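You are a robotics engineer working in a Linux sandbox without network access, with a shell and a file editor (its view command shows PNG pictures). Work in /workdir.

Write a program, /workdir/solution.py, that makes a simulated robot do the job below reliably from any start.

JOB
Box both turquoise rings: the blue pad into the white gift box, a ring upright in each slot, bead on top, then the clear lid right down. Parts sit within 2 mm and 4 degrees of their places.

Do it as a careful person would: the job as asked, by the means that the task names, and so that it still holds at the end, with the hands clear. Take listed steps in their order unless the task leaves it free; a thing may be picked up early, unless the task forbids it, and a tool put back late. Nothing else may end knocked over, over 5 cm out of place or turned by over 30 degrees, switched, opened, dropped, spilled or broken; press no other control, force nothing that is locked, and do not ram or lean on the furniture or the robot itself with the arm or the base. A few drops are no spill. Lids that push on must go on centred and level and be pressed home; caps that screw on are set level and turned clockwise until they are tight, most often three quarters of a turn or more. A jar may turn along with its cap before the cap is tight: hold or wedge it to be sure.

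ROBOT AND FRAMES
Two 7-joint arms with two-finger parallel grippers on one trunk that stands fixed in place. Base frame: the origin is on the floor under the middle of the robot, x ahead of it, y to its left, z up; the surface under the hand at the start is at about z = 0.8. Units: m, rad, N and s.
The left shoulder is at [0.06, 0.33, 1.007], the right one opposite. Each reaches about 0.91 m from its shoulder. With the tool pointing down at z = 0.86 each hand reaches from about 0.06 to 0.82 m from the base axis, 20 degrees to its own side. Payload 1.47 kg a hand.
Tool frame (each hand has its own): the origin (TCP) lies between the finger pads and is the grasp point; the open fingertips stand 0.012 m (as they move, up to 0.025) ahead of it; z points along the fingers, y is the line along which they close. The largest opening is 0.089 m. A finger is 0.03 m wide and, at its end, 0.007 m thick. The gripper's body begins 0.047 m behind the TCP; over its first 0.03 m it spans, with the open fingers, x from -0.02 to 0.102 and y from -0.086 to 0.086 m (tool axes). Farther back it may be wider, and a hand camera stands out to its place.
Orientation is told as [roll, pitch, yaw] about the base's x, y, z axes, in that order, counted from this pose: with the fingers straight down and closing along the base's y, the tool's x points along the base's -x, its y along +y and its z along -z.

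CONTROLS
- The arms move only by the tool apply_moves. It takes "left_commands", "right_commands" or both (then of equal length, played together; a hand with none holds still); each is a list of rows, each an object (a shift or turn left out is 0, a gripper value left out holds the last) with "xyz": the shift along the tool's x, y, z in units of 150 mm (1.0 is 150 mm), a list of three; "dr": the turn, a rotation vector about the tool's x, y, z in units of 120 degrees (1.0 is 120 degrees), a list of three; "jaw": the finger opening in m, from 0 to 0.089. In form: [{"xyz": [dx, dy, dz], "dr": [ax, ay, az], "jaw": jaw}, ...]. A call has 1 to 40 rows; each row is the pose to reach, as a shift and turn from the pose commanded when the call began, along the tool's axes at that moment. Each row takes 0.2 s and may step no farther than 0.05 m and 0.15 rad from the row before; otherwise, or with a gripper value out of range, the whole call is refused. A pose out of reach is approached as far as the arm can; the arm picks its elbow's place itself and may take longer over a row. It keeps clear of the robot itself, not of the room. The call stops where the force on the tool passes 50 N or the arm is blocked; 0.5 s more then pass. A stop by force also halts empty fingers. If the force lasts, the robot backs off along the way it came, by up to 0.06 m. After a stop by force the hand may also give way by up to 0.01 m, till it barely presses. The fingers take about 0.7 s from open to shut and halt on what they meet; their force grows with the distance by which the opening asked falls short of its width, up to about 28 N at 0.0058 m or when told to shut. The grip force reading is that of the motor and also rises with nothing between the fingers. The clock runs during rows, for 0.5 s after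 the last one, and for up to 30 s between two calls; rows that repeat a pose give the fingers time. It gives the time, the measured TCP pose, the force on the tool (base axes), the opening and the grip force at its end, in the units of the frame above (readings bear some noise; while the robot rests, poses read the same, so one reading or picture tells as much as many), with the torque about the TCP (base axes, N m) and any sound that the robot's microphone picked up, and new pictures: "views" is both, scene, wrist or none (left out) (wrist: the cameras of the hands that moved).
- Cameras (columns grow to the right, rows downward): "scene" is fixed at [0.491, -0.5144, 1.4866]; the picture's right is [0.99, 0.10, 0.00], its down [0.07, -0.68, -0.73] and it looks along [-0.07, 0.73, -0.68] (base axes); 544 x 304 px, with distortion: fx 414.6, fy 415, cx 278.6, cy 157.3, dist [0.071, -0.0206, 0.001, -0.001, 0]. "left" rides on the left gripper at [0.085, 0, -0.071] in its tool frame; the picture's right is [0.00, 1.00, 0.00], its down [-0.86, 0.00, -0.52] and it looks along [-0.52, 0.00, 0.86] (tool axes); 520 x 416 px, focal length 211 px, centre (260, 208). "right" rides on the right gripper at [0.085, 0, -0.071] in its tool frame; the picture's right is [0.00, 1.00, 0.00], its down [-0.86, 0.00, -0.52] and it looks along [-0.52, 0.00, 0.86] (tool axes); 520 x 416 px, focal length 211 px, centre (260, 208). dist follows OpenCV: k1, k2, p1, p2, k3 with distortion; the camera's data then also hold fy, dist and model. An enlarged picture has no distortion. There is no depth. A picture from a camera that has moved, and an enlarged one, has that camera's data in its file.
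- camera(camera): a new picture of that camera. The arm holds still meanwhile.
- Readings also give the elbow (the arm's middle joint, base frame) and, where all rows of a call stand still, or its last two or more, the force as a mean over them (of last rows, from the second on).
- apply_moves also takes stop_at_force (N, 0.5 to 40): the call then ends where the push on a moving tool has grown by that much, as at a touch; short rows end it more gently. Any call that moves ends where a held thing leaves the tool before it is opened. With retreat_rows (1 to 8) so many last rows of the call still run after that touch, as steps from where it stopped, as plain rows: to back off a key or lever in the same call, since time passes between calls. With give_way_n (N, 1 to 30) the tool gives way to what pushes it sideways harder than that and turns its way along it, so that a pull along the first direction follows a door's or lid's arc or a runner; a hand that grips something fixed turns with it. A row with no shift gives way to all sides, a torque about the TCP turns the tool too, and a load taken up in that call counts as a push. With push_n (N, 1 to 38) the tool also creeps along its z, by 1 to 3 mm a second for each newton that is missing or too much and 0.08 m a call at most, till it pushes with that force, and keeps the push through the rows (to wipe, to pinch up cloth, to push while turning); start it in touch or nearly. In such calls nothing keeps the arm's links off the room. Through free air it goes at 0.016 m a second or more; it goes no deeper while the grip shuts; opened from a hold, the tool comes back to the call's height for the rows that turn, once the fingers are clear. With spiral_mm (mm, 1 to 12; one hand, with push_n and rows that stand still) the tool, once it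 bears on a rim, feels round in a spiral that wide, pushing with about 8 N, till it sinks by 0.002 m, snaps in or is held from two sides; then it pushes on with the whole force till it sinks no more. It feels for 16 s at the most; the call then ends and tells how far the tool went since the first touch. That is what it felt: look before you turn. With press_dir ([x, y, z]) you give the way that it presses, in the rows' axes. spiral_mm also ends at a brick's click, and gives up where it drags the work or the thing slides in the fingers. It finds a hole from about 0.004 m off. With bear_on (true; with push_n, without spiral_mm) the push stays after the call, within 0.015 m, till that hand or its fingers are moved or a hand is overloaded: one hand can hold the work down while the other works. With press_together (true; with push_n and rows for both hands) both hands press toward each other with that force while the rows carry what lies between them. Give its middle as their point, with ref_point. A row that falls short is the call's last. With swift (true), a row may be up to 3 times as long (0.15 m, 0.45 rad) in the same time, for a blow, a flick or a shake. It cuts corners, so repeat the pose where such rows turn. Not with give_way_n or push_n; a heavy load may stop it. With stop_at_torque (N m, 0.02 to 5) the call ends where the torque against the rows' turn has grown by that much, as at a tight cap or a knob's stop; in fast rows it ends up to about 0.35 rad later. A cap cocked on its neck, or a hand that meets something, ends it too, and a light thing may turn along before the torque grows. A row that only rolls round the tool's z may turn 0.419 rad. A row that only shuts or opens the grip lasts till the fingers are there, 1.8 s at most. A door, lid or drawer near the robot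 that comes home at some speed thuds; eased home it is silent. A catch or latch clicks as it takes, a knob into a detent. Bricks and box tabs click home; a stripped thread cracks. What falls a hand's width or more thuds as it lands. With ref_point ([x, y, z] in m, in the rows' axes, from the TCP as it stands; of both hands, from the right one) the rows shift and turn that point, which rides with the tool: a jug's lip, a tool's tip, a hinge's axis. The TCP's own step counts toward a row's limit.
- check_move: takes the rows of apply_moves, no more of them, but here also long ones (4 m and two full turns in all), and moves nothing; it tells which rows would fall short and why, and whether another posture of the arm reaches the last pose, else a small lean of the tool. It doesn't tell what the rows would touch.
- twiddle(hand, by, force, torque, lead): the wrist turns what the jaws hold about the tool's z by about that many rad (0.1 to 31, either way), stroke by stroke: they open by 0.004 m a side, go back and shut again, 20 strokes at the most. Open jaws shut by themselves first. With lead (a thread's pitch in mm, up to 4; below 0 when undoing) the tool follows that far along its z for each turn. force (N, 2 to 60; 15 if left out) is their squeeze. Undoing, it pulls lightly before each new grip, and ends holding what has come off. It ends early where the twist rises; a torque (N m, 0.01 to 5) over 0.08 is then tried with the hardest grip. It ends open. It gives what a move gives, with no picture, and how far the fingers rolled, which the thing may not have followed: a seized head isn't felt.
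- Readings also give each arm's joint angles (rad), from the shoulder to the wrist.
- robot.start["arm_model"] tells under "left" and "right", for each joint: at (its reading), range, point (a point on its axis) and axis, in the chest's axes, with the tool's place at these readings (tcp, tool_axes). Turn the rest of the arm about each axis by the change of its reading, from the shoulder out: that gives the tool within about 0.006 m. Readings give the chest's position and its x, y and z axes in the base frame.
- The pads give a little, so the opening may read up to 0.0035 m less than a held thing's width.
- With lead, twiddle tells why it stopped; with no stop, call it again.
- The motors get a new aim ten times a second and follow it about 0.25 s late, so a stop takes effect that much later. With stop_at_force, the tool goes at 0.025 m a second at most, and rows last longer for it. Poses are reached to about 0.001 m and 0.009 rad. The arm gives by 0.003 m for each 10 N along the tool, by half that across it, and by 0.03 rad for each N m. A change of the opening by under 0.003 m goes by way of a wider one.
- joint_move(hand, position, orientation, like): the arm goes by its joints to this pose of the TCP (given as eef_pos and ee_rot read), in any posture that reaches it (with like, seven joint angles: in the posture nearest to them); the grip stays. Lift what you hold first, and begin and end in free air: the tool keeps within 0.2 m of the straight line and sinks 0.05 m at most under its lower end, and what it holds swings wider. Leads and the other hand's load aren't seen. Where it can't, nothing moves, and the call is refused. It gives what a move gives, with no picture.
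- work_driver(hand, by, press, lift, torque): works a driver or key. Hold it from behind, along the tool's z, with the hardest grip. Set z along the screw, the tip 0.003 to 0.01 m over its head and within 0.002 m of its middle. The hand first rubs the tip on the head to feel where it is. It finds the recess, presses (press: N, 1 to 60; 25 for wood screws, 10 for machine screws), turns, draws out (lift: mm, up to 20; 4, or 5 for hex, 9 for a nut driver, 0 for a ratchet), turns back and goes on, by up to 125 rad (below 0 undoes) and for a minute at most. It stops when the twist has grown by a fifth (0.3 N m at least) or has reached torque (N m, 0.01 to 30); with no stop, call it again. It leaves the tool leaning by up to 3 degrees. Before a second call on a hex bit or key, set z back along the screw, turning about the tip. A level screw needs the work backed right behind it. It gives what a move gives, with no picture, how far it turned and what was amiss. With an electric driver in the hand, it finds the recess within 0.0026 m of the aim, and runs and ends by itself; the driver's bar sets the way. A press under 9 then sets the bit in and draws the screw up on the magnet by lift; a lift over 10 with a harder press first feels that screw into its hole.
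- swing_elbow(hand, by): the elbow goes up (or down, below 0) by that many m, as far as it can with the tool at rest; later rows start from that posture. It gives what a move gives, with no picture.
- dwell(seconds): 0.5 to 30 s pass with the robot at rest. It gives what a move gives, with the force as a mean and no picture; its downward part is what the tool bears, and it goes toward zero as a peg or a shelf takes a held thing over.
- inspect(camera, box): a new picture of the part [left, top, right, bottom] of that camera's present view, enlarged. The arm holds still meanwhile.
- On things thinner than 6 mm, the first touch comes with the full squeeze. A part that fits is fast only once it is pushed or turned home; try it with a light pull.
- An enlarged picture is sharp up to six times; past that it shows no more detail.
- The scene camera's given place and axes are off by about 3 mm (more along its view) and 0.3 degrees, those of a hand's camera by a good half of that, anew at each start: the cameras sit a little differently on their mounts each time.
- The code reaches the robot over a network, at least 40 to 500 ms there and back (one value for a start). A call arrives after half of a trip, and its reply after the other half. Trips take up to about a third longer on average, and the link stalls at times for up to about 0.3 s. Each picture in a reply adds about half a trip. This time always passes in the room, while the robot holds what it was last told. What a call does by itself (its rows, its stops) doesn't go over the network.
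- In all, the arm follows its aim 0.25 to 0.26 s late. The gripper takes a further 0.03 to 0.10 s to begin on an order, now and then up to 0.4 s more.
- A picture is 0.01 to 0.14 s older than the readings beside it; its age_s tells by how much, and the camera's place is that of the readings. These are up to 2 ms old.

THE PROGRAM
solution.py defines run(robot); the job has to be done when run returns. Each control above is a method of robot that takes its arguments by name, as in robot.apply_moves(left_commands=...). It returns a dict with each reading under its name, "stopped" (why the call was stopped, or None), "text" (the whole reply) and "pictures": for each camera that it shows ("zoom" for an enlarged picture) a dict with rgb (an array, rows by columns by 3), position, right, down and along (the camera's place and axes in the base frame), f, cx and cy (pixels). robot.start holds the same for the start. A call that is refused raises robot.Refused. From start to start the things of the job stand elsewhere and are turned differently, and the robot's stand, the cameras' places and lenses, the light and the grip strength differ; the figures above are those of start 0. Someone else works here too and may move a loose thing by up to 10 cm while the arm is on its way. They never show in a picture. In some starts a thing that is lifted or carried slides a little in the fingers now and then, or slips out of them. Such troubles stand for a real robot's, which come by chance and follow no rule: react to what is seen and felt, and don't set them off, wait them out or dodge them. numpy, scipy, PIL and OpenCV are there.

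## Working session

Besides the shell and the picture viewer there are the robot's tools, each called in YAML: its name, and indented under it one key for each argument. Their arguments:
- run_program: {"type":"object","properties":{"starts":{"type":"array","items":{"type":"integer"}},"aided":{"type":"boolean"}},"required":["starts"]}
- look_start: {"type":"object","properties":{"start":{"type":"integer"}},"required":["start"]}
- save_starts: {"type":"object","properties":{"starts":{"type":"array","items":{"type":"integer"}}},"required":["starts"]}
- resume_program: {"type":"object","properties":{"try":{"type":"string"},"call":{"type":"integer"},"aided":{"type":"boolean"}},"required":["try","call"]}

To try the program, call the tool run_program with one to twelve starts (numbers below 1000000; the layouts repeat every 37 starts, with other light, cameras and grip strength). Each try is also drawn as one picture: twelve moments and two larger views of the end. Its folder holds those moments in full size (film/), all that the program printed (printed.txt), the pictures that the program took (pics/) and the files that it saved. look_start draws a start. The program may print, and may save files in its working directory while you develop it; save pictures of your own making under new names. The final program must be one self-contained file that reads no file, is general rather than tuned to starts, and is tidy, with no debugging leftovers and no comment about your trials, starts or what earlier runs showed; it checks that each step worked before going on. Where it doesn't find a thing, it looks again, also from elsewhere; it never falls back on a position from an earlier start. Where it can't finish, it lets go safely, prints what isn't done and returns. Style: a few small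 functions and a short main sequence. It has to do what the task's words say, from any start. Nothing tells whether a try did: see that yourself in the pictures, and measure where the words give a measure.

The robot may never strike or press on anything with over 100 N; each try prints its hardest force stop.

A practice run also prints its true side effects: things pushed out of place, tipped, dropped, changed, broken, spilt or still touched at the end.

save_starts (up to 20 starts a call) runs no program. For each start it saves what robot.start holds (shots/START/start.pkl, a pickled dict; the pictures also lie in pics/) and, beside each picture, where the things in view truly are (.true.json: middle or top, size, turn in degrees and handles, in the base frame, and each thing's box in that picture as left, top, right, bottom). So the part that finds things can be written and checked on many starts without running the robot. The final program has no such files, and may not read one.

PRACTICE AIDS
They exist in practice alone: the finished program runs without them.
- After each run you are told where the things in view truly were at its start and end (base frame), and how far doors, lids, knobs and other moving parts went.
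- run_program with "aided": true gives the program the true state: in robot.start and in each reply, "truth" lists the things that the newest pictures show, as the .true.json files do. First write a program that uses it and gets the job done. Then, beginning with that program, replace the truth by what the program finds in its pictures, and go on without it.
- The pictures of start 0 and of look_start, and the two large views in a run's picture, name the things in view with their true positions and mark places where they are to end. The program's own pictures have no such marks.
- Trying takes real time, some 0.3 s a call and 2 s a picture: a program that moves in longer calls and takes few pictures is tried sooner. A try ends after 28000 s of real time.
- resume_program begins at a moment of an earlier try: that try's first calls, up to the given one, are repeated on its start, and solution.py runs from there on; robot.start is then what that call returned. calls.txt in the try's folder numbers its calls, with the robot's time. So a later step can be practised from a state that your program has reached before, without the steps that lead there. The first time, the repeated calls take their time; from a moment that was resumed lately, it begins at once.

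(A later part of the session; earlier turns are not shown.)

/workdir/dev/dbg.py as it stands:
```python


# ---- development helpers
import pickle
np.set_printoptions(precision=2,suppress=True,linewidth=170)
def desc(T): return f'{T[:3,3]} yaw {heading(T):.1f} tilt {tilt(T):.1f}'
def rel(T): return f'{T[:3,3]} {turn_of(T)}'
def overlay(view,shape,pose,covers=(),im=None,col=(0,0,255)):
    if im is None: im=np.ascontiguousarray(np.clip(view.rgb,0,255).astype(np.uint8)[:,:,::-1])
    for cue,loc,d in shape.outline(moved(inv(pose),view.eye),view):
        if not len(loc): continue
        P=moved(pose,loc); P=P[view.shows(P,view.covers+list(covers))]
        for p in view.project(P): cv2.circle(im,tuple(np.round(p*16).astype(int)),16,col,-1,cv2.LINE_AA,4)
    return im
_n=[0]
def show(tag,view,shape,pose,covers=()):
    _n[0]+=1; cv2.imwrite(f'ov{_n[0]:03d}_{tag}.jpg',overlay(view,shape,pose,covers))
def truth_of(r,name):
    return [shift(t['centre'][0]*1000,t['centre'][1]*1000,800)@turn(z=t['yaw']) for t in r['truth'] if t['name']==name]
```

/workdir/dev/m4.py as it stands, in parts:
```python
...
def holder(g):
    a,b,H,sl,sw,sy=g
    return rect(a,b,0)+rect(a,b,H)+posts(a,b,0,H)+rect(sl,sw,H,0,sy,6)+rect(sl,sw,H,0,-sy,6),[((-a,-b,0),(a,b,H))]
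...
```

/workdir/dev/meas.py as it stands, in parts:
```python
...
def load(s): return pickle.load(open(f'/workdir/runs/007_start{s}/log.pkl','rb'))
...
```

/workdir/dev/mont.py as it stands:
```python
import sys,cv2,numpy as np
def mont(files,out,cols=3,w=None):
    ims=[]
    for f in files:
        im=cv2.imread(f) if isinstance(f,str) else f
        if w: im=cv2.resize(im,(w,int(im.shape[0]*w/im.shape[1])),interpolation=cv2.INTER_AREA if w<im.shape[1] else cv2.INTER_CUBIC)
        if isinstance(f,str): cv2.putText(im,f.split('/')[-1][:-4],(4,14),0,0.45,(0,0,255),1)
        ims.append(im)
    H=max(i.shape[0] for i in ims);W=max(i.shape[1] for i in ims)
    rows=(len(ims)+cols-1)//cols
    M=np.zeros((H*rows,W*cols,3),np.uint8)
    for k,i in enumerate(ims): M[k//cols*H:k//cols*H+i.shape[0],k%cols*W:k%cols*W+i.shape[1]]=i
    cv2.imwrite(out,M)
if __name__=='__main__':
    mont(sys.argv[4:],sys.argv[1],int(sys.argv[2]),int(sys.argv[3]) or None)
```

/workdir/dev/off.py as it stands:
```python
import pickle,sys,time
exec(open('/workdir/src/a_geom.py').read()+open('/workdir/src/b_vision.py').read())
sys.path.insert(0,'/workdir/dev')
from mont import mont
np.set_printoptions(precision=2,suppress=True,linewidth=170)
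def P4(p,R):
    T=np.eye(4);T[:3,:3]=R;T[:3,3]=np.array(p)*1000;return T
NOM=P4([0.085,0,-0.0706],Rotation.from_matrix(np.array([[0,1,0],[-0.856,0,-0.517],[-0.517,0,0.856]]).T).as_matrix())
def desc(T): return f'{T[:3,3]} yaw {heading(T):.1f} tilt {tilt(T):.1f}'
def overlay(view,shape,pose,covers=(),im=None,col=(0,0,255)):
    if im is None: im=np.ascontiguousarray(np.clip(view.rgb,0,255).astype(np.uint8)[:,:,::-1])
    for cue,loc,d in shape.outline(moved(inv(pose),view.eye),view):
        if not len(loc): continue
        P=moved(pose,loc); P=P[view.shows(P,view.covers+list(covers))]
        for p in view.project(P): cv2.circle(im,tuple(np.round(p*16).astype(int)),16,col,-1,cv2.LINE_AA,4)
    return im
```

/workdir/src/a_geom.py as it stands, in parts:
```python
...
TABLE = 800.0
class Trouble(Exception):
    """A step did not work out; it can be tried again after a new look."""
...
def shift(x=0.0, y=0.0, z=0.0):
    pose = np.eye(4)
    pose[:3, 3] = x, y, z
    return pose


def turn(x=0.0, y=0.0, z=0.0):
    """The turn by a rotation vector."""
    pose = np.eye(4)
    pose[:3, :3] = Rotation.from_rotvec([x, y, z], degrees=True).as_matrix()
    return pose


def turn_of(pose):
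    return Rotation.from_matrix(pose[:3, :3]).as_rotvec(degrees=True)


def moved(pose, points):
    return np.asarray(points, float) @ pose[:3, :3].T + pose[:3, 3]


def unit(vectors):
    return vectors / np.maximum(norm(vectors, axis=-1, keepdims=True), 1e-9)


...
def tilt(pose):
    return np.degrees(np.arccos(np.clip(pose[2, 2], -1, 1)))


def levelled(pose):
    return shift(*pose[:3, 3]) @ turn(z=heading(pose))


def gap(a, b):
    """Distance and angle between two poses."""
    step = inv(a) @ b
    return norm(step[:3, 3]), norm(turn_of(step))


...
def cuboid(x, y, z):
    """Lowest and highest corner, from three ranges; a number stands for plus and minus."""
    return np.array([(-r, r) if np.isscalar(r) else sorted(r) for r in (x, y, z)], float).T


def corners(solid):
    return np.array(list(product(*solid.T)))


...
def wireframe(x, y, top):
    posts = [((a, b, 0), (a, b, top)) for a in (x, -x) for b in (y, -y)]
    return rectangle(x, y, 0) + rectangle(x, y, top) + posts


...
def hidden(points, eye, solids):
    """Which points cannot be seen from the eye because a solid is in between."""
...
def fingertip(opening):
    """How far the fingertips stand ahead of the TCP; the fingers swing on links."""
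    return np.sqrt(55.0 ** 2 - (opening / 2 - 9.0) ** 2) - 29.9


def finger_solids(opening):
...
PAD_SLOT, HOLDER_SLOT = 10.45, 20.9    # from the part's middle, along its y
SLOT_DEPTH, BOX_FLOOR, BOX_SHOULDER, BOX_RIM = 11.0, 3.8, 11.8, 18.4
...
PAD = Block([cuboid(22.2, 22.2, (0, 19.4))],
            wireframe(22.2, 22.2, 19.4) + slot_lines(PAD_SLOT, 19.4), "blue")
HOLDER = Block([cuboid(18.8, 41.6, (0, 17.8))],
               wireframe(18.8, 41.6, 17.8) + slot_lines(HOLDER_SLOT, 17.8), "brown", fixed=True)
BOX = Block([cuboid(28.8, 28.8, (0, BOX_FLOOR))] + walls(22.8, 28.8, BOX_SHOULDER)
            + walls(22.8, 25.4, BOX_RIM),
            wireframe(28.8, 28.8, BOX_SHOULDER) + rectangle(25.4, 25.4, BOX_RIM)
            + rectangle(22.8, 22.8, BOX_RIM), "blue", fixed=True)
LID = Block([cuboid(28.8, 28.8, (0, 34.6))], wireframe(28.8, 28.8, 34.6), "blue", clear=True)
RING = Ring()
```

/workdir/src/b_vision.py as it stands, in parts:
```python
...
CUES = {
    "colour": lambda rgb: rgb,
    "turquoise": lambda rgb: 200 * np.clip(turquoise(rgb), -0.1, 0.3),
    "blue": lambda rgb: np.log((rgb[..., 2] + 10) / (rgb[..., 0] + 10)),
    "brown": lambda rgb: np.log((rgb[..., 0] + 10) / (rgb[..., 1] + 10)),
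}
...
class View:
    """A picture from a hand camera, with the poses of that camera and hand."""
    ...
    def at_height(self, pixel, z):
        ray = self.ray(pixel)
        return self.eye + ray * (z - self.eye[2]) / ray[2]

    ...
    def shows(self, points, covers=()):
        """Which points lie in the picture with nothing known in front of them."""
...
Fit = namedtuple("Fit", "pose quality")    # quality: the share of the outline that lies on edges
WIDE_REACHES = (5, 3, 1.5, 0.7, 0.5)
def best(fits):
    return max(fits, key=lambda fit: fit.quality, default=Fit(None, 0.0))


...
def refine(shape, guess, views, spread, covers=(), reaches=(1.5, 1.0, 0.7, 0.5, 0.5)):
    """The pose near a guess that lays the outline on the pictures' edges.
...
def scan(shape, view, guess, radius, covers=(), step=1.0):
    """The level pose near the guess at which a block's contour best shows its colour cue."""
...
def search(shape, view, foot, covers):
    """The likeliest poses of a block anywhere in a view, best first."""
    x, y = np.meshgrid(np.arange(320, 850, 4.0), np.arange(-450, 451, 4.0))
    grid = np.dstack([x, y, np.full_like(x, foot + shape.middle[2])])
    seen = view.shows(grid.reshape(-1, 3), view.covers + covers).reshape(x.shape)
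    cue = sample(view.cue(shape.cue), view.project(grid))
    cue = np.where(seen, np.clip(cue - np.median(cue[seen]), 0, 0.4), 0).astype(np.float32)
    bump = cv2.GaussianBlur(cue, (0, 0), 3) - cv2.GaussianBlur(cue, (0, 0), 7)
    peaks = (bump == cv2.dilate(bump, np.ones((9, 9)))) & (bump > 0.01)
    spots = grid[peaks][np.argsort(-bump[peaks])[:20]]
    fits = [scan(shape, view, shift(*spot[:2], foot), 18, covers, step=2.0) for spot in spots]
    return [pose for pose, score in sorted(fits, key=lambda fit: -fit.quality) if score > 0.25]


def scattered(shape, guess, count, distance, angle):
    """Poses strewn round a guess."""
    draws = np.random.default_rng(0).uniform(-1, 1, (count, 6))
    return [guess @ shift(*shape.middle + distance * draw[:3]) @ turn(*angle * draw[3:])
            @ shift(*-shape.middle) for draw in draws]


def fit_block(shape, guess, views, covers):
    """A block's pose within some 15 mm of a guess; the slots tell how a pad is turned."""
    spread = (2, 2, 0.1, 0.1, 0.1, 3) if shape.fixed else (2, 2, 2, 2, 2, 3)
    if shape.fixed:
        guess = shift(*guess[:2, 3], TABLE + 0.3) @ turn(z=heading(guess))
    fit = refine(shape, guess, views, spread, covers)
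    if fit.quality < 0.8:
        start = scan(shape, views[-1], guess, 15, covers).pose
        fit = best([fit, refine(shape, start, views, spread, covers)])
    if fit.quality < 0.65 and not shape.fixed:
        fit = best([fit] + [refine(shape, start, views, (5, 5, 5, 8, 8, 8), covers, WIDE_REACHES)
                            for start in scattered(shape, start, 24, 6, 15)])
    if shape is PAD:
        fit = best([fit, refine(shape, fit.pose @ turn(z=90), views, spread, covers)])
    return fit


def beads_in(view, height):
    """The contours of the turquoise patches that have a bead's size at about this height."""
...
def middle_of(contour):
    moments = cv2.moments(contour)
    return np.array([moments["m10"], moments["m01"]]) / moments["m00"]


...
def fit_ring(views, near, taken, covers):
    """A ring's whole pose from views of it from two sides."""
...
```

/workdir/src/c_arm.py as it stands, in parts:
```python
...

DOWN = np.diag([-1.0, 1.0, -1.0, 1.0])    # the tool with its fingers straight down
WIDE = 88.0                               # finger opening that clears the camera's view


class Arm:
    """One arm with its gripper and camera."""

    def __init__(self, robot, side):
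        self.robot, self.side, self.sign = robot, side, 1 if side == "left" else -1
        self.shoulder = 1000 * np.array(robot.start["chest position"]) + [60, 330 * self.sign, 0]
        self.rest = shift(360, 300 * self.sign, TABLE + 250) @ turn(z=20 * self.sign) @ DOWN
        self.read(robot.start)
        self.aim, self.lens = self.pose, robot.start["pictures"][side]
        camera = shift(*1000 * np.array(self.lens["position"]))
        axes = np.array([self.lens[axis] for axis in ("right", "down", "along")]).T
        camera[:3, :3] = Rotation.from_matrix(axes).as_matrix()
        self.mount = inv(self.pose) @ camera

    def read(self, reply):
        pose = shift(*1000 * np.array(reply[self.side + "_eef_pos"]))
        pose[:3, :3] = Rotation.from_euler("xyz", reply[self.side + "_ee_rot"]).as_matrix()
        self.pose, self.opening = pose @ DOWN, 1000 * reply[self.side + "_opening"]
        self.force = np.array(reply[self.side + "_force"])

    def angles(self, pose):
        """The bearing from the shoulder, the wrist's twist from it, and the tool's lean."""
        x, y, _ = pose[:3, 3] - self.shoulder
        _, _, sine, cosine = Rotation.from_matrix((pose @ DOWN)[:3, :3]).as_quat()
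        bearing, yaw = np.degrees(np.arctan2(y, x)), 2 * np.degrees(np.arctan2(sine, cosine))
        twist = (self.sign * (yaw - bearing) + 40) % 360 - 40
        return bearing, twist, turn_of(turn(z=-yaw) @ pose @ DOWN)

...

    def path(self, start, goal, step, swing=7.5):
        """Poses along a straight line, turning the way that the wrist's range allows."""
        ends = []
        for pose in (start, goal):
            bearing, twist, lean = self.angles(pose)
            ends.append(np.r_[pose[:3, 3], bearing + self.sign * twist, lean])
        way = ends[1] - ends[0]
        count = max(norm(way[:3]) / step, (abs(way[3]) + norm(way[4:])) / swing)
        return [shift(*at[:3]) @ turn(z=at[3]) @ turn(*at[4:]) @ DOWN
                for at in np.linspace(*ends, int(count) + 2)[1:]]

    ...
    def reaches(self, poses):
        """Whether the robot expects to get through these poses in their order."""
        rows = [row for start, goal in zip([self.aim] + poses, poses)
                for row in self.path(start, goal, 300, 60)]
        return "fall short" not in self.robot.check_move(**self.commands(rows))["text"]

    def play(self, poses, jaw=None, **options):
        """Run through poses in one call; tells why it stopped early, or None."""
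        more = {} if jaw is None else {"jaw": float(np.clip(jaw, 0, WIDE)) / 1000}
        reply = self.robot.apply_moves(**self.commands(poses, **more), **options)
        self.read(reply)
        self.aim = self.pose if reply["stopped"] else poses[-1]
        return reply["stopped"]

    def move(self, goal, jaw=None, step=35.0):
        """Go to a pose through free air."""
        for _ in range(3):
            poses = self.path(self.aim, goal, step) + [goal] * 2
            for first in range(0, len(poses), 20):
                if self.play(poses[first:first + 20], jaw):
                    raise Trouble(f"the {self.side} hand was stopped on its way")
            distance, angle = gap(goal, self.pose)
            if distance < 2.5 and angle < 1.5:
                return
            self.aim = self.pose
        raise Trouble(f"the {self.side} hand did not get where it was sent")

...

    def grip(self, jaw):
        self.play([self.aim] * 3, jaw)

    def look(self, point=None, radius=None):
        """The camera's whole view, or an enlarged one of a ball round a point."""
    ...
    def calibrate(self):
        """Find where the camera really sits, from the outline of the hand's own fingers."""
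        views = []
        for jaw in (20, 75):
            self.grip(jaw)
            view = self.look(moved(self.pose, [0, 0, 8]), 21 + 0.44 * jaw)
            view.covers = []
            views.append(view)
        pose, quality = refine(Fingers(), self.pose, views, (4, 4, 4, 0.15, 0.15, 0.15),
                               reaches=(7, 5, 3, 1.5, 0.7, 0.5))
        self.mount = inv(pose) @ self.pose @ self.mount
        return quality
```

```bash
cd /workdir && sed -i 's/18, covers, step=2.0) for spot/18, covers, step=3.0) for spot/' src/b_vision.py && cat > dev/t5.py <<'E'
exec(open('/workdir/dev/off.py').read())
SH={'gift box':BOX,'slotted pad':PAD,'ring holder':HOLDER}
L=lambda rgb,i: np.log(rgb[...,i]+10)
CUES.update({'a':lambda c:-2*L(c,0),'b':lambda c:-2*L(c,0)+0.6*L(c,2),'c':lambda c:-3*L(c,0)+1.2*L(c,1)+0.3*L(c,2),'d':lambda c:3*(L(c,1)-L(c,0))})
res={k:[] for k in ('blue','a','b','c','d')}
for s in (1,3,6,9,10,13,16,20,22,25):
    for e in pickle.load(open(f'runs/012_start{s}/log.pkl','rb')):
        v=View(e['pic'],e['cam'],e['tool'],88); th=e['truth']
        t=[x for x in th if x['name']=='clear lid']
        if not t: continue
        c=np.array(t[0]['centre'])*1000
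        if v.shows(c+LID.corners-LID.middle,v.covers).mean()<.7: continue
        cov=[(shift(x['centre'][0]*1000,x['centre'][1]*1000,800)@turn(z=x['yaw']),SH[x['name']].solids) for x in th if x['name'] in SH]
        for cue in res:
            LID.cue=cue; ps=search(LID,v,800,cov); ps=[p for p in ps if all(gap(p,q)[0]>40 for q,_ in cov)]
            k=[i for i,q in enumerate(ps) if norm(q[:2,3]-c[:2])<12]; res[cue].append(k[0] if k else 99)
for k in res: print(k,res[k])
res={k:[] for k in res}; rng=np.random.default_rng(0)
for s in (9,5,24,4):
    log=pickle.load(open(f'runs/007_start{s}/log.pkl','rb'))
    for e in [e for e in log if e['tag']=='clear lid']:
        T=P4(e['pos'],e['R']); v=View(e['pic'],T@NOM,T,e['opening']*1000); t=e['truth']
        g=shift(*(np.array(t['centre'][:2])*1000+rng.uniform(-8,8,2)),800)
        for cue in res:
            LID.cue=cue; p,sc=scan(LID,v,g,15); p,q=refine(LID,p,[v],(2,2,2,2,2,3)); res[cue].append((round(float(sc),2),round(float(q),2)))
for k in res: print(k,np.array(res[k]).T)
E
OMP_NUM_THREADS=1 python3 dev/t5.py
```

```text
blue [4, 0, 99, 99, 2, 0, 0, 9, 2, 3, 3, 0, 8, 4, 0, 0, 1, 0, 0, 12, 0, 2, 15, 1, 2]
a [1, 0, 0, 99, 0, 0, 1, 99, 0, 99, 2, 99, 7, 99, 2, 99, 2, 99, 0, 99, 99, 0, 2, 99, 99]
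b [0, 0, 0, 7, 0, 0, 0, 1, 0, 0, 0, 0, 0, 99, 0, 6, 5, 0, 0, 0, 0, 0, 2, 1, 1]
c [0, 0, 0, 7, 0, 0, 0, 1, 0, 0, 1, 0, 0, 99, 0, 0, 5, 0, 0, 1, 0, 0, 2, 1, 1]
d [7, 0, 0, 99, 2, 0, 0, 3, 1, 2, 2, 1, 4, 99, 0, 0, 1, 0, 0, 8, 0, 1, 12, 0, 0]
blue [[0.48 0.5  0.47 0.44 0.54 0.46 0.43 0.34 0.53 0.44 0.45 0.3  0.48 0.38 0.41 0.39]
 [0.92 0.66 0.81 0.76 1.   0.92 0.74 0.97 0.99 0.97 0.97 0.51 0.82 1.   0.9  1.  ]]
a [[0.58 0.59 0.59 0.57 0.49 0.46 0.49 0.48 0.5  0.47 0.42 0.51 0.5  0.53 0.45 0.52]
 [0.85 0.7  0.97 0.76 1.   0.63 0.84 0.71 0.99 0.97 0.97 0.98 0.82 1.   0.9  1.  ]]
b [[0.6  0.61 0.62 0.56 0.58 0.51 0.51 0.51 0.58 0.52 0.49 0.5  0.56 0.53 0.5  0.53]
 [0.92 0.7  0.81 0.57 1.   0.92 0.84 0.98 0.99 0.97 0.97 0.98 0.82 1.   0.9  1.  ]]
c [[0.6  0.63 0.64 0.59 0.57 0.51 0.52 0.51 0.58 0.52 0.5  0.5  0.55 0.55 0.51 0.54]
 [0.83 0.7  0.81 0.57 1.   0.92 0.84 0.98 0.99 0.97 0.97 0.98 0.82 1.   0.9  1.  ]]
d [[0.41 0.48 0.48 0.47 0.41 0.4  0.39 0.34 0.43 0.38 0.39 0.24 0.28 0.36 0.39 0.38]
 [0.83 0.66 0.81 0.57 1.   0.71 0.74 0.38 0.99 0.61 0.97 0.51 0.82 1.   0.9  1.  ]]
```

```bash
cd /workdir && python3 - <<'E'
s=open('src/a_geom.py').read()
s=s.replace('wireframe(28.8, 28.8, 34.6), "blue", clear=True','wireframe(28.8, 28.8, 34.6), "dim", clear=True')
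open('src/a_geom.py','w').write(s)
s=open('src/b_vision.py').read()
s=s.replace('''    "brown":''','''    "dim": lambda rgb: 0.6 * np.log(rgb[..., 2] + 10) - 2 * np.log(rgb[..., 0] + 10),
    "brown":''')
a=s.index('    fit = refine(shape, guess, views, spread, covers)\n'); b=s.index('    if shape is PAD:')
s=s[:a]+'''    fit = refine(shape, guess, views, spread, covers)
    if fit.quality < 0.9:
        guess = scan(shape, views[-1], guess, 15, covers).pose
        starts = [guess] + [shift(*offset, 0) @ guess for offset in product((-1.2, 1.2), repeat=2)]
        fit = best([fit] + [refine(shape, start, views, spread, covers) for start in starts])
    if fit.quality < 0.65 and not shape.fixed and tilted:
        fit = best([fit] + [refine(shape, start, views, (5, 5, 5, 8, 8, 8), covers, WIDE_REACHES)
                            for start in scattered(shape, guess, 24, 6, 15)])
'''+s[b:]
s=s.replace("def fit_block(shape, guess, views, covers):","def fit_block(shape, guess, views, covers, tilted=False):")
open('src/b_vision.py','w').write(s)

s=open('src/c_arm.py').read()
a=s.index('DOWN = np.diag'); b=s.index('class Arm')
s=s[:a]+'''DOWN = np.diag([-1.0, 1.0, -1.0, 1.0])    # the tool with its fingers straight down
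WIDE = 88.0                               # finger opening that clears the camera's view
CLEAR = TABLE + 46                        # nothing on the bench stands as high as this
STRETCH = 625.0                           # the farthest that a wrist gets from its shoulder
BODY = np.vstack([corners(solid) for solid in (
    cuboid(20, 75, (-47, -80)), cuboid(40, 65, (-80, -260)),
    cuboid((-52, -20), 18, (-78, -122)), cuboid((68, 100), 16, (-62, -100)))])


def lowest(pose, points):
    return moved(pose, points)[:, 2].min()


def finger_corners(opening):
    return np.vstack([corners(solid) for solid in finger_solids(opening)])


'''+s[b:]
s=s.replace('''        self.mount = inv(self.pose) @ camera

''','''        self.mount, self.calibrated = inv(self.pose) @ camera, False
        self.load = None    # the part in the fingers and its pose in the tool frame

''')
a=s.index('    def move(self'); b=s.index('    def grip(self')
s=s[:a]+'''    def follow(self, poses, jaw=None):
        """Run through poses in free air, and learn from where the hand comes to rest."""
        poses = poses + poses[-1:] * 2
        for first in range(0, len(poses), 20):
            if self.play(poses[first:first + 20], jaw):
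                raise Trouble(f"the {self.side} hand was stopped on its way")
        miss = inv(self.aim) @ self.pose
        share = 1.0 if norm(miss[:3, 3]) > 2.5 or norm(turn_of(miss)) > 1.5 else 0.3
        self.aim = self.aim @ shift(*share * miss[:3, 3]) @ turn(*share * turn_of(miss))
        return share < 1

    def move(self, goal, jaw=None, step=35.0):
        if not any(self.follow(self.path(self.aim, goal, step), jaw) for _ in range(3)):
            raise Trouble(f"the {self.side} hand did not get where it was sent")

    def above(self, pose):
        """The pose raised until the hand and its load clear everything on the bench."""
        points = [BODY, finger_corners(20)]
        if self.load:
            points.append(moved(self.load[1], self.load[0].shape.skin))
        return shift(z=max(0, CLEAR - lowest(pose, np.vstack(points)))) @ pose

    def travel(self, goal, jaw=None):
        """Rise, cross the bench and stop over a goal."""
        if self.above(self.aim)[2, 3] > self.aim[2, 3] + 2:
            self.move(self.above(self.aim), step=10)
        goal = self.above(goal)
        if not self.follow([self.above(pose) for pose in self.path(self.aim, goal, 30)], jaw):
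            self.move(goal)

    def settle(self, goal, tolerance):
        """Get the measured pose onto the goal; the arm ignores small steps, so it hops."""
        for attempt in range(10):
            miss = norm((goal - self.pose)[:3, 3] * [1, 1, 0.4])
            if miss < tolerance + 0.03 * attempt and gap(goal, self.pose)[1] < 0.7:
                return
            self.follow([shift(z=2.5) @ goal, goal])

    def feel(self, goal, force=3.0, step=1.0):
        """Go toward a goal until something pushes back; tells how far above it the hand is."""
        poses = self.path(self.aim, goal, max(step, gap(self.aim, goal)[0] / 37))
        self.play(poses + [goal], stop_at_force=force)
        return self.pose[2, 3] - goal[2, 3]

'''+s[b:]
s=s.replace('''        self.mount = inv(pose) @ self.pose @ self.mount
        return quality
''','''        if quality > 0.8:
            self.mount, self.calibrated = inv(pose) @ self.pose @ self.mount, True
''')
s=s.replace('''    def path(self''','''    def facing(self, place, twist):
        """A pose at a place with this twist, leaning outward as far as the reach demands."""
        bearing = self.angles(shift(*place) @ DOWN)[0]
        poses = [shift(*place) @ turn(z=bearing) @ turn(y=-lean) @ turn(z=self.sign * twist) @ DOWN
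                 for lean in range(0, 36, 5)]
        return next((pose for pose in poses if self.stretch(pose) < STRETCH - 10), poses[-1])

    def path(self''')
open('src/c_arm.py','w').write(s)
E
cat > src/d_bench.py <<'E'


# ---------------------------------------------------------------- where things are

VANTAGES = [(510, 110, 25), (620, 110, 20), (560, 20, 120), (620, 100, 200)]    # x, |y|, twist
GOOD = 0.6    # the least quality of a fit that is believed


class Part:
    def __init__(self, name, shape):
        self.name, self.shape, self.pose = name, shape, None

    @property
    def middle(self):
        return moved(self.pose, self.shape.middle)


class Bench:
    """The two arms and what is known of the parts."""

    def __init__(self, robot):
        self.arms = [Arm(robot, side) for side in ("right", "left")]
        self.pad, self.holder = Part("pad", PAD), Part("ring holder", HOLDER)
        self.box, self.lid = Part("box", BOX), Part("lid", LID)
        self.rings = [Part("first ring", RING), Part("second ring", RING)]
        self.parts = [self.pad, self.holder, self.box, self.lid] + self.rings

    def others(self, part):
        return [other for other in self.parts if other is not part and other.pose is not None]

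    def covers(self, part):
        return [(other.pose, other.shape.solids) for other in self.others(part)
                if not other.shape.clear]

    def use(self, arm):
        """Make room for an arm and see that its camera is calibrated."""
        other = self.arms[arm is self.arms[0]]
        if gap(other.pose, other.rest)[0] > 10:
            other.travel(other.rest, WIDE)
        for x, y, twist in VANTAGES:
            if not arm.calibrated:
                arm.travel(arm.facing((x, arm.sign * y, TABLE + 220), twist))
                arm.calibrate()
        return arm

    def close_views(self, part, radius):
        """Views of a part from one side after another, the least hidden first."""
        point = part.middle
        arm = self.use(min(self.arms, key=lambda arm: norm(point - arm.shoulder)
                           + 0.3 * min(norm(point - arm.pose[:3, 3]), 200)))
        solids = [(other.pose, other.shape.solids) for other in self.others(part)]
        skin = moved(part.pose, part.shape.skin)

        def drawback(pose):
            eye = (pose @ arm.mount)[:3, 3]
            unseen = np.any([hidden(moved(inv(at), skin), moved(inv(at), eye), solid)
                             for at, solid in solids] + [skin[:, 2] < 0], axis=0).mean()
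            near = sum(gap(pose, done)[1] < 60 for done in used)
            return unseen + near + abs(arm.angles(pose)[1] - arm.angles(arm.pose)[1]) / 1000

        height = max(CLEAR, point[2] + 25) + 30
        poses, used = [arm.facing((*point[:2], height), twist) for twist in range(20, 291, 45)], []
        while len(used) < 5:
            used.append(poses.pop(int(np.argmin([drawback(pose) for pose in poses]))))
            arm.travel(used[-1], WIDE)
            yield arm.look(point, radius)

    def examine(self, part, host=None):
        """Measure a part, and the one that it may sit in, from close by; tells if it was there."""
        views, fit = [], Fit(None, 0.0)
        for view in self.close_views(part, max(part.shape.radius + 8, 38 if host else 28)):
            views.append(view)
            if len(views) < 2:
                continue
            if host and len(views) == 2:
                self.refit(host, views)
            if part.shape is RING:
                taken = [moved(ring.pose, RING.bead) for ring in self.others(part)
                         if ring.shape is RING]
                fit = best([fit] + [fit_ring([other, view], part.middle, taken, self.covers(part))
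                                    for other in views[:-1]])
            else:
                fit = best([fit, fit_block(part.shape, part.pose, views[-2:], self.covers(part), True)])
            if fit.quality > 0.75 or len(views) > 2 and not 0.35 < fit.quality < GOOD:
                break
        part.pose = fit.pose if fit.quality > GOOD else None
        return part.pose is not None

    def refit(self, part, views):
        """Correct a block's pose by these views; tells if it was still about there."""
        fit = fit_block(part.shape, part.pose, views, self.covers(part))
        if fit.quality > GOOD:
            part.pose = fit.pose
        return fit.quality > GOOD

    def seek_block(self, part, arm, view, foot=TABLE):
        """Look for a block in a wide view and check the likely places in enlarged ones."""
        covers, shape = self.covers(part), part.shape
        guesses = [guess for guess in search(shape, view, foot, covers)
                   if all(norm(guess[:2, 3] - other.middle[:2]) > 25 for other in self.others(part)
                          if other.shape in (PAD, HOLDER, BOX) and shape is LID)]
        for guess in guesses[:3]:
            zoom = arm.look(moved(guess, shape.middle), shape.radius + 15)
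            fit = fit_block(shape, guess, [zoom], covers)
            if fit.quality > GOOD + 0.1:
                return fit.pose
        return None

    def seek_rings(self, view):
        """Examine the bead-like patches of a wide view, those amid the other parts first."""
        centre = np.mean([part.middle for part in self.others(None)] or [(560, 0, TABLE)], axis=0)
        spots = [view.at_height(middle_of(hull), TABLE + 20) for hull in beads_in(view, TABLE + 20)]
        for spot in sorted(spots, key=lambda spot: norm(spot - centre)):
            known = [moved(ring.pose, RING.bead) for ring in self.rings if ring.pose is not None]
            sight = unit(spot - view.eye)
            if len(known) == 2 or norm(spot - centre) > 300 or not 320 < spot[0] < 830:
                continue
            if all(norm(np.cross(bead - view.eye, sight)) > 9 for bead in known):
                ring = next(ring for ring in self.rings if ring.pose is None)
                ring.pose = shift(*spot - RING.bead)
                self.examine(ring)

    def survey(self):
        """Find every part whose place is not known, from one vantage after another."""
        for (x, y, twist), arm in product(VANTAGES, self.arms):
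            if all(part.pose is not None for part in self.parts):
                return
            self.use(arm).travel(arm.facing((x, arm.sign * y, TABLE + 220), twist), WIDE)
            view = arm.look()
            for part in self.parts:
                if part.pose is None and part.shape is not RING:
                    part.pose = self.seek_block(part, arm, view)
            self.seek_rings(view)
E
cat > src/e_plan.py <<'E'


# ---------------------------------------------------------------- grasps and routes

Grasp = namedtuple("Grasp", "hold width cost")    # hold: the tool's pose in the part's frame
Seat = namedtuple("Seat", "host pose depth drop")    # goes in by depth, is let go at drop above
Route = namedtuple("Route", "cost arm grasp opening seat")


def grasps_at(height, faces, width, leans, bites, cost=0.0):
    """Grasps of a point on a part's z axis; a bite is (depth, offset sideways, cost)."""
    return [Grasp(shift(z=height) @ turn(z=face) @ turn(y=lean) @ DOWN
                  @ shift(x=aside, z=depth - fingertip(width)), width, cost + extra)
            for face, lean, (depth, aside, extra) in product(faces, leans, bites)]


def clearance(tool, opening, points):
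    """The distance from the fingers to the nearest of these points; below 0 inside."""
    local = moved(inv(tool), points[norm(points - tool[:3, 3], axis=1) < 85])
    return min(np.maximum(low - local, local - high).max(1).min(initial=20)
               for low, high in finger_solids(opening))


def ring_grasps():
    """The bead is taken by its sides, or else by its ends where the band stays free."""
    sides = grasps_at(RING.bead[2], (0, 180), 11, range(-50, 51, 5),
                      [(5, 0, 0), (5, 9, 3), (5, -9, 3)])
    bites = [(4.5, 0, 0), (3.5, 0, 3)] + [(depth, side * aside, cost) for side in (1, -1) for
                                          depth, aside, cost in [(4.5, 8, 1), (4, 11, 3), (3.4, 12, 5), (3, 12.5, 9)]]
    ends = grasps_at(RING.bead[2], (90, 270), 15, range(-110, 111, 5), bites, 12)
    band = np.vstack([RING.band(60)[0] * 1.06 + [0, y, 0] for y in (-1.5, 1.5)])
    return sides + [grasp for grasp in ends if clearance(grasp.hold, 15.4, band) > 0]


SQUARE = (0, 90, 180, 270)
GRASPS = {
    PAD: grasps_at(PAD.height, SQUARE, 45, range(-24, 25, 4), [(8, 0, 0), (5.5, 0, 4)]),
    LID: grasps_at(LID.height, SQUARE, 58, range(-24, 25, 4), [(15, 0, 0), (8, 0, 4)]),
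    RING: ring_grasps(),
}


def strain(arm, tool):
    """How awkward a tool pose is for an arm; endless where it is out of range."""
    _, twist, lean = arm.angles(tool)
    stretch = max(arm.stretch(tool), arm.stretch(shift(z=45) @ tool))
    if stretch > STRETCH or not 5 < twist < 290:
        return np.inf
    return 0.2 * norm(lean) + 0.3 * max(0, stretch - STRETCH + 30) + 0.015 * abs(twist - 100)


def room(tool, width, points, spares):
    """The cost of the tightness round a grasp, and the finger opening that suits it."""
    if lowest(tool, BODY) < CLEAR - 8 or lowest(tool, finger_corners(width)) < TABLE + 0.1:
        return np.inf, None
    options = [(3 * max(0, 3 - free) + 2 * max(0, 8 - spare), width + spare) for spare in spares
               for free in [clearance(tool, width + spare, points)] if free > 0.8 - 2 * (spare < 4)]
    return min(options, default=(np.inf, None))


def obstacles(bench, part):
    return np.vstack([moved(other.pose, other.shape.skin) for other in bench.others(part)])


def place_of(seat):
    """Where a part is let go, in the base frame."""
    return shift(z=max(seat.drop, 0)) @ (levelled(seat.host.pose) if seat.host else np.eye(4)) @ seat.pose


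def routes(bench, part, seats):
    """The ways to take a part to one of these seats, cheapest first."""
    points, found = obstacles(bench, part), []
    for grasp in GRASPS[part.shape]:
        tool = part.pose @ grasp.hold
        tight, opening = room(tool, grasp.width, points, (12, 8, 5))
        for arm, seat in product(bench.arms, seats if opening else []):
            goal = place_of(seat) @ grasp.hold
            cost = grasp.cost + tight + strain(arm, tool) + strain(arm, goal)
            if cost < np.inf:
                cost += room(goal, grasp.width, points, (8, 3.5))[0]
                found.append(Route(cost, arm, grasp, opening, seat))
    return sorted((route for route in found if route.cost < np.inf), key=lambda route: route.cost)


def slots(bench, ring, host, offset):
    """The seats in the slots of the pad or the holder that no other ring takes."""
    other = bench.rings[ring is bench.rings[0]]
    height = host.shape.height - SLOT_DEPTH + 9.9
    seats = [Seat(host, shift(y=y, z=height) @ turn(z=yaw), SLOT_DEPTH, -1.5)
             for y in (offset, -offset) for yaw in (0, 180)]
    return [seat for seat in seats
            if other.pose is None or norm(other.middle - place_of(seat)[:3, 3]) > 14]


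def free_spots(bench, part):
    """Seats on bare table amid the parts, where both arms reach; a ring keeps its tilt."""
    points = obstacles(bench, part)
    x, y, _ = np.median([other.middle for other in bench.others(part)], axis=0)
    spots = np.array(list(product(np.arange(-60, 91, 15) + min(x, 580), np.arange(-120, 121, 15) + y)))
    rooms = np.array([norm(points[:, :2] - spot, axis=1).min() for spot in spots])
    fares = np.minimum(rooms, part.shape.radius + 35) - 0.1 * norm(spots - (540, 0), axis=1)
    spot, pose = spots[fares.argmax()], np.eye(4)
    if part.shape is RING:
        lying = shift(z=3.5) @ turn(z=-90) @ turn(x=81 * np.sign(part.pose[2, 1]))
        pose = lying if tilt(part.pose) > 55 else shift(z=9.8)
    return [Seat(None, shift(*spot, TABLE) @ turn(z=yaw) @ pose, 0, -1.5) for yaw in range(0, 360, 90)]


def choose(bench, part, seats):
    """The cheapest route that the arm can follow: to a seat, or else to a place to regrasp."""
    stops = [free_spots(bench, part)]
    if part.shape is RING and bench.holder.pose is not None:
        stops.insert(0, [seat for seat in slots(bench, part, bench.holder, HOLDER_SLOT)
                         if norm(part.middle - place_of(seat)[:3, 3]) > 14])
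    for choices in [seats] + stops:
        refused = []
        for route in routes(bench, part, choices):
            arm, ends = route.arm, [pose @ route.grasp.hold for pose in (part.pose, place_of(route.seat))]
            if any(other is arm and all(gap(a, b)[1] < 4 for a, b in zip(ends, poses))
                   for other, poses in refused):
                continue
            if bench.use(arm).reaches([shift(z=z) @ end for end in ends for z in (45, 0, 45)]):
                return route
            refused.append((arm, ends))
            if len(refused) > 20:
                break
    raise Trouble(f"no way to take hold of the {part.name}")
E
cat > src/f_steps.py <<'E'


# ---------------------------------------------------------------- taking and placing

def check_place(bench, arm, part):
    """A last look from above the grasp: someone may have moved the part."""
    view, before = arm.look(part.middle, part.shape.radius + 8), part.pose
    if part.shape is RING:
        fit = refine(RING, part.pose, [view], (0.6, 0.6, 0.6, 0.3, 0.3, 0.3), bench.covers(part))
    else:
        fit = fit_block(part.shape, part.pose, [view], bench.covers(part))
    distance, angle = gap(before, fit.pose)
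    if fit.quality < GOOD or distance > 5 or angle > 6:
        raise Trouble(f"the {part.name} is not where it was")
    part.pose = fit.pose


def take(bench, part, route):
    arm, grasp = route.arm, route.grasp
    arm.travel(part.pose @ grasp.hold, WIDE)
    check_place(bench, arm, part)
    goal = part.pose @ grasp.hold
    arm.move(arm.above(goal), route.opening)
    if arm.feel(shift(z=3) @ goal, step=2.5) > 2:
        raise Trouble(f"the fingers met something over the {part.name}")
    arm.settle(shift(z=3) @ goal, 0.5)
    if arm.feel(shift(z=-0.5) @ goal, 2.5) > 2:
        raise Trouble(f"the fingers did not get round the {part.name}")
    arm.grip(grasp.width - 5)
    if not -3.8 < arm.opening - grasp.width < 2:
        raise Trouble(f"the fingers did not close on the {part.name}")
    held = inv(grasp.hold)
    held[::2, 3] = (inv(arm.pose) @ part.pose)[::2, 3]
    arm.load = (part, held)


def check_load(bench, arm):
    """Measure how the part sits in the fingers now."""
    part, held = arm.load
    part.pose = arm.pose @ held
    view = arm.look(part.middle, part.shape.radius + 6)
    fit = refine(part.shape, part.pose, [view], (0.5,) * 6)
    if fit.quality < 0.75:
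        starts = scattered(part.shape, part.pose, 20, 4, 6)
        fit = best([fit] + [refine(part.shape, start, [view], (3,) * 6) for start in starts])
    if fit.quality < 0.5:
        raise Trouble(f"the {part.name} has slipped")
    part.pose, arm.load = fit.pose, (part, inv(arm.pose) @ fit.pose)


def check_host(bench, arm, host):
    """Measure the part that takes the load; follow it, with what is in it, if it was moved."""
    before = host.pose
    if not bench.refit(host, [arm.look(host.middle, host.shape.radius + 8)]):
        riders = [part for part in bench.others(arm.load[0])
                  if norm(part.middle[:2] - before[:2, 3]) < 28]
        poses = [part.pose for part in riders]
        for part in riders:
            part.pose = None
        found = bench.seek_block(host, arm, arm.look(), before[2, 3])
        for part, pose in zip(riders, poses):
            part.pose = None if found is None else found @ inv(before) @ pose
        if found is None:
            raise Trouble(f"the {host.name} is not where it was")
    return gap(before, host.pose)[0] < 4 and gap(before, host.pose)[1] < 5


def insert(arm, seat):
    """Lower the load into its seat; tells whether it went in."""
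    goal = place_of(seat) @ inv(arm.load[1])
    rim = shift(z=seat.depth - max(seat.drop, 0) + 1.8) @ goal
    arm.move(arm.above(goal))
    if arm.feel(rim, step=2.5) > 1.8:
        return False
    arm.settle(rim, 0.35)
    return arm.feel(shift(z=min(seat.drop, 0) - 0.5) @ goal) < 2 - min(seat.drop, 0)


def release(bench, arm, width):
    part, held = arm.load
    part.pose, arm.load = arm.pose @ held, None
    arm.grip(room(arm.pose, width, obstacles(bench, part), (8, 3.5))[1] or width + 3.5)
    arm.move(arm.above(arm.aim), step=6)


def transfer(bench, part, seats):
    """Take a part to one of its seats, or a step toward that."""
    route = choose(bench, part, seats)
    arm, seat = route.arm, route.seat
    take(bench, part, route)
    for _ in range(6):
        arm.travel(place_of(seat) @ inv(arm.load[1]))
        check_load(bench, arm)
        if (seat.host is None or check_host(bench, arm, seat.host)) and insert(arm, seat):
            if part is bench.lid:
                arm.feel(shift(z=-5) @ arm.aim, 8)
            return release(bench, arm, route.grasp.width)
    raise Trouble(f"the {part.name} would not go into its place")


# ---------------------------------------------------------------- the job

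def seats_of(bench, part):
    box = bench.box
    if part is bench.lid:
        return [Seat(box, shift(z=BOX_SHOULDER) @ turn(z=yaw), BOX_RIM - BOX_SHOULDER, -1.5)
                for yaw in SQUARE]
    if part is bench.pad:
        return [Seat(box, shift(z=BOX_FLOOR) @ turn(z=yaw), BOX_RIM - BOX_FLOOR, 7) for yaw in SQUARE]
    return slots(bench, part, bench.pad, PAD_SLOT)


def seated(bench, part):
    """Whether a part was last seen in one of its seats; a ring is judged by its bead."""
    point = RING.bead if part.shape is RING else np.zeros(3)
    for seat in seats_of(bench, part):
        step = inv(levelled(seat.host.pose) @ seat.pose) @ part.pose
        if np.abs(moved(step, point) - point).max() < 1.5 and norm(turn_of(step)) < 3.5:
            return True
    return False


def put_in(bench, part, host):
    for _ in range(5):
        if seated(bench, part):
            return
        transfer(bench, part, seats_of(bench, part))
        if not bench.examine(part, host if gap(part.pose, host.pose)[0] < 40 else None):
            raise Trouble(f"the {part.name} is not where it was put")
    raise Trouble(f"the {part.name} does not sit right")


def recover(bench):
    for arm in bench.arms:
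        if arm.load:
            arm.feel(shift(z=-60) @ arm.aim)
            arm.load = None
        arm.grip(arm.opening + 6)
        arm.travel(arm.aim)
    for part in bench.parts:
        part.pose = None


def run(robot):
    bench = Bench(robot)
    for _ in range(4):
        try:
            bench.survey()
            put_in(bench, bench.pad, bench.box)
            for ring in bench.rings:
                put_in(bench, ring, bench.pad)
            put_in(bench, bench.lid, bench.box)
            print("done")
            break
        except Trouble as trouble:
            print("trouble:", trouble)
            recover(bench)
    for arm in bench.arms:
        arm.travel(arm.rest)
E
cat > dev/trace.py <<'E'


# ---- development tracing
import time as _time
_T=[0.0]
def _log(*a): print(f'[{_T[0]:.0f}]',*a,flush=True)
def _wrap(owner,name,after):
    f=owner[name] if isinstance(owner,dict) else getattr(owner,name)
    def g(*a,**k):
        t=_time.process_time(); r=f(*a,**k); after(r,_time.process_time()-t,*a,**k); return r
    if isinstance(owner,dict): owner[name]=g
    else: setattr(owner,name,g)
G=globals(); NAMES={PAD:'pad',BOX:'box',LID:'lid',HOLDER:'holder',RING:'ring'}
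_last=[None]; _LOG=[]
def _read(r,dt,arm,reply): _T[0]=reply.get('t',_T[0])
_wrap(Arm,'read',_read)
_wrap(Arm,'look',lambda r,dt,*a,**k:_last.__setitem__(0,r))
_wrap(Arm,'calibrate',lambda r,dt,arm:_log('cal',arm.side,arm.calibrated,arm.mount[:3,3]))
def _play(r,dt,arm,poses,jaw=None,**o):
    if r and 'stop_at_force' not in o: _log('  STOP',r,arm.opening,desc(arm.pose@DOWN))
_wrap(Arm,'play',_play)
_wrap(Arm,'feel',lambda r,dt,arm,goal,*a,**k:_log('   feel',(arm.pose-goal)[:3,3],'F',arm.force,'stop' if arm.aim is arm.pose else ''))
_wrap(Arm,'settle',lambda r,dt,arm,goal,*a,**k:_log('   settle',(arm.pose-goal)[:3,3],round(gap(arm.pose,goal)[1],2)))
_wrap(Arm,'reaches',lambda r,dt,arm,p:r or _log('  unreachable',arm.side,[np.r_[arm.angles(q)[1],norm(arm.angles(q)[2]),arm.stretch(q)].round() for q in p[1::3]]))
def _fb(r,dt,shape,guess,views,covers,*a):
    _log('  fit',NAMES[shape],desc(r.pose),'q',round(r.quality,2),len(views),f'{dt:.1f}s'); show(NAMES[shape],views[-1],shape,r.pose,covers)
_wrap(G,'fit_block',_fb)
def _fr(r,dt,views,near,taken,covers):
    _log('  fit ring',r.pose is not None and desc(r.pose),r.pose is not None and moved(r.pose,RING.bead),'q',round(r.quality,2),f'{dt:.1f}s')
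    for v in views: show('ring',v,RING,r.pose if r.pose is not None else shift(*near),covers)
_wrap(G,'fit_ring',_fr)
def _ch(r,dt,bench,part,seats):
    ends=[p@r.grasp.hold for p in(part.pose,place_of(r.seat))]
    _log('ROUTE',part.name,r.arm.side,'to',r.seat.host and r.seat.host.name,'cost',round(r.cost,1),'w',r.grasp.width,'gc',r.grasp.cost,'open',r.opening,[np.r_[r.arm.angles(q)[1],norm(r.arm.angles(q)[2]),r.arm.stretch(q)].round() for q in ends],f'{dt:.1f}s')
_wrap(G,'choose',_ch)
def _cp(r,dt,bench,arm,part):
    if part.shape is RING: show('hover',_last[0],RING,part.pose)
_wrap(G,'check_place',_cp)
_wrap(G,'take',lambda r,dt,bench,part,route:_log(' took',part.name,route.arm.opening))
_cl=check_load
def check_load(bench,arm):
    part,held=arm.load
    try: _cl(bench,arm)
    finally:
        q=refine(part.shape,part.pose,[_last[0]],(.01,)*6).quality
        _log('  in hand',rel(arm.load[1]@inv(held)@shift(z=24)@shift(z=-24))if 0 else rel(inv(held)@arm.load[1]),'q',round(q,2),'open',arm.opening); show('held',_last[0],part.shape,part.pose)
def _se(r,dt,bench,part):
    p=RING.bead if part.shape is RING else np.zeros(3)
    st=min([inv(levelled(s.host.pose)@s.pose)@part.pose for s in seats_of(bench,part)],key=lambda s:norm(s[:3,3])+norm(turn_of(s)))
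    if norm(st[:3,3])<25: _log('SEATED' if r else 'NOT SEATED',part.name,moved(st,p)-p,turn_of(st))
_wrap(G,'seated',_se)
E
cat > build.sh <<'E'
#!/bin/sh
cd /workdir
cat src/*.py > solution.py
[ "$1" = final ] || cat dev/dbg.py dev/trace.py $1 >> solution.py
python3 -c "import solution" && wc -l solution.py
E
chmod +x build.sh; ./build.sh; python3 -c "
import solution as s; print({k:len(v) for k,v in zip('PLR',s.GRASPS.values())})"
```

```text
1174 solution.py
{'P': 104, 'L': 104, 'R': 642}
```

run_program:
  starts: [0]
  aided: true

```text
start 0: the program ran to its end; ended at 659 s after 328 calls; force stops 0; side effects: none; picture: runs/013_start0/film.png
truly, at the start (base frame, m): gift box middle [0.605, 0.083, 0.809], turned 157.0 degrees; slotted pad middle [0.649, 0.195, 0.81], turned 29.0 degrees; turquoise ring middle [0.509, -0.08, 0.813], turned 36.0 degrees; turquoise ring middle [0.481, 0.007, 0.813], turned -51.0 degrees; clear lid middle [0.648, -0.022, 0.817], turned 7.0 degrees; ring holder middle [0.47, 0.083, 0.809], turned -90.0 degrees; drying cloth middle [0.551, 0.353, 0.801]; side nippers middle [0.477, -0.294, 0.806], turned 92.0 degrees; lamp shade middle [0.617, -0.393, 1.149], turned to 0.0 degrees (shut -40.0, open 40.0); side nippers handle middle [0.514, -0.299, 0.806], turned to 25.0 degrees (shut 25.0, open 0.0)
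truly, at the end (base frame, m): gift box middle [0.605, 0.082, 0.809], turned 157.0 degrees; slotted pad middle [0.605, 0.082, 0.814], turned -23.0 degrees; turquoise ring middle [0.509, -0.08, 0.813], turned 36.0 degrees; turquoise ring middle [0.596, 0.003, 0.813], turned -84.0 degrees; clear lid middle [0.648, -0.022, 0.817], turned 7.0 degrees; side nippers middle [0.477, -0.294, 0.806], turned 92.0 degrees; side nippers handle middle [0.514, -0.299, 0.806], turned to 25.0 degrees (shut 25.0, open 0.0); lamp shade middle [0.617, -0.393, 1.149], turned to 0.0 degrees (shut -40.0, open 40.0); drying cloth middle [0.551, 0.353, 0.801]; ring holder middle [0.47, 0.083, 0.809], turned -90.0 degrees; crimping pliers middle [0.548, -0.488, 0.805], turned 10.0 degrees; crimping pliers handle middle [0.547, -0.517, 0.805], turned to 15.8 degrees (shut 16.0, open 0.0); round-nose pliers handle middle [0.674, -0.299, 0.806], turned to 18.3 degrees (shut 18.0, open 0.0); flat-nose pliers middle [0.689, -0.382, 0.805], turned -6.0 degrees; flat-nose pliers handle middle [0.676, -0.413, 0.806], turned to 13.4 degrees (shut 13.0, open 0.0); round-nose pliers middle [0.704, -0.274, 0.805], turned -32.0 degrees
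truly, parts that move: lamp shade turns from -40 (shut) to 40 (open) degrees: 0 at the start, 0 to 0 on the way, 0 at the end; side nippers handle turns from 25 (shut) to 0 (open) degrees: 25 at the start, 25 to 25 on the way, 25 at the end; round-nose pliers handle turns from 18 (shut) to 0 (open) degrees: 18.3 at the start, 18.3 to 18.3 on the way, 18.3 at the end; crimping pliers handle turns from 16 (shut) to 0 (open) degrees: 15.8 at the start, 15.8 to 15.8 on the way, 15.8 at the end; flat-nose pliers handle turns from 13 (shut) to 0 (open) degrees: 13.4 at the start, 13.4 to 13.4 on the way, 13.4 at the end
 -2.57 -2.9 ] [-0.7   0.98 -0.44]
trouble: no way to take hold of the pad
[350]   fit pad [606.81  83.65 801.2 ] yaw 157.2 tilt 1.2 q 0.78 1 0.6s
[350]   fit holder [469.7   82.44 800.31] yaw 90.0 tilt 0.0 q 0.98 1 1.2s
[350]   fit box [615.57 268.71 800.29] yaw 85.8 tilt 0.0 q 0.33 1 0.7s
[350]   fit box [604.39  82.01 800.31] yaw 67.4 tilt 0.0 q 0.72 1 0.7s
[350]   fit lid [647.7  -22.17 800.55] yaw 97.2 tilt 0.3 q 0.97 1 0.7s
[366]   fit ring [509.28 -80.57 809.57] yaw 35.0 tilt 0.0 [509.28 -80.57 822.37] q 0.93 1.4s
[378]   fit ring False False q 0.0 0.0s
[382]   fit ring False False q 0.0 0.0s
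[382]   fit ring False False q 0.0 0.0s
[420]   fit ring False False q 0.0 0.0s
[424]   fit ring False False q 0.0 0.0s
[424]   fit ring False False q 0.0 0.0s
[430]   fit ring False False q 0.0 0.0s
[434]   fit ring False False q 0.0 0.0s
[434]   fit ring False False q 0.0 0.0s
[463]   fit ring False False q 0.0 0.0s
[469]   fit ring False False q 0.0 0.0s
[469]   fit ring False False q 0.0 0.0s
[475]   fit ring False False q 0.0 0.0s
[479]   fit ring False False q 0.0 0.0s
[479]   fit ring False False q 0.0 0.0s
[484]   fit ring False False q 0.0 0.0s
[491]   fit ring False False q 0.0 0.0s
[491]   fit ring False False q 0.0 0.0s
[497]   fit ring False False q 0.0 0.0s
[501]   fit ring False False q 0.0 0.0s
[501]   fit ring False False q 0.0 0.0s
[507]   fit ring False False q 0.0 0.0s
[511]   fit ring False False q 0.0 0.0s
[511]   fit ring False False q 0.0 0.0s
[513] NOT SEATED pad [-1.61 -2.44 -2.9 ] [-0.65  1.06 -0.16]
trouble: no way to take hold of the pad
[528]   fit pad [606.78  84.42 800.87] yaw 157.2 tilt 1.2 q 0.74 1 0.5s
[528]   fit holder [469.58  82.79 800.3 ] yaw 90.1 tilt 0.0 q 0.98 1 0.9s
[528]   fit box [614.85 268.61 800.31] yaw 86.3 tilt 0.0 q 0.35 1 0.7s
[528]   fit box [604.16  82.48 800.31] yaw 157.5 tilt 0.0 q 0.7 1 0.7s
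[528]   fit lid [647.73 -21.51 800.3 ] yaw 97.2 tilt 0.3 q 0.97 1 0.7s
[548]   fit ring False False q 0.0 0.0s
[552]   fit ring False False q 0.0 0.0s
[552]   fit ring False False q 0.0 0.0s
[566]   fit ring [509.16 -80.33 809.83] yaw 34.8 tilt 0.0 [509.16 -80.33 822.63] q 0.92 1.4s
[605]   fit ring False False q 0.0 0.0s
[609]   fit ring False False q 0.0 0.0s
[609]   fit ring False False q 0.0 0.0s
[615]   fit ring False False q 0.0 0.0s
[619]   fit ring False False q 0.0 0.0s
[619]   fit ring False False q 0.0 0.0s
[645] NOT SEATED pad [-1.68 -2.79 -3.23] [-0.7   1.02 -0.29]
trouble: no way to take hold of the pad
```

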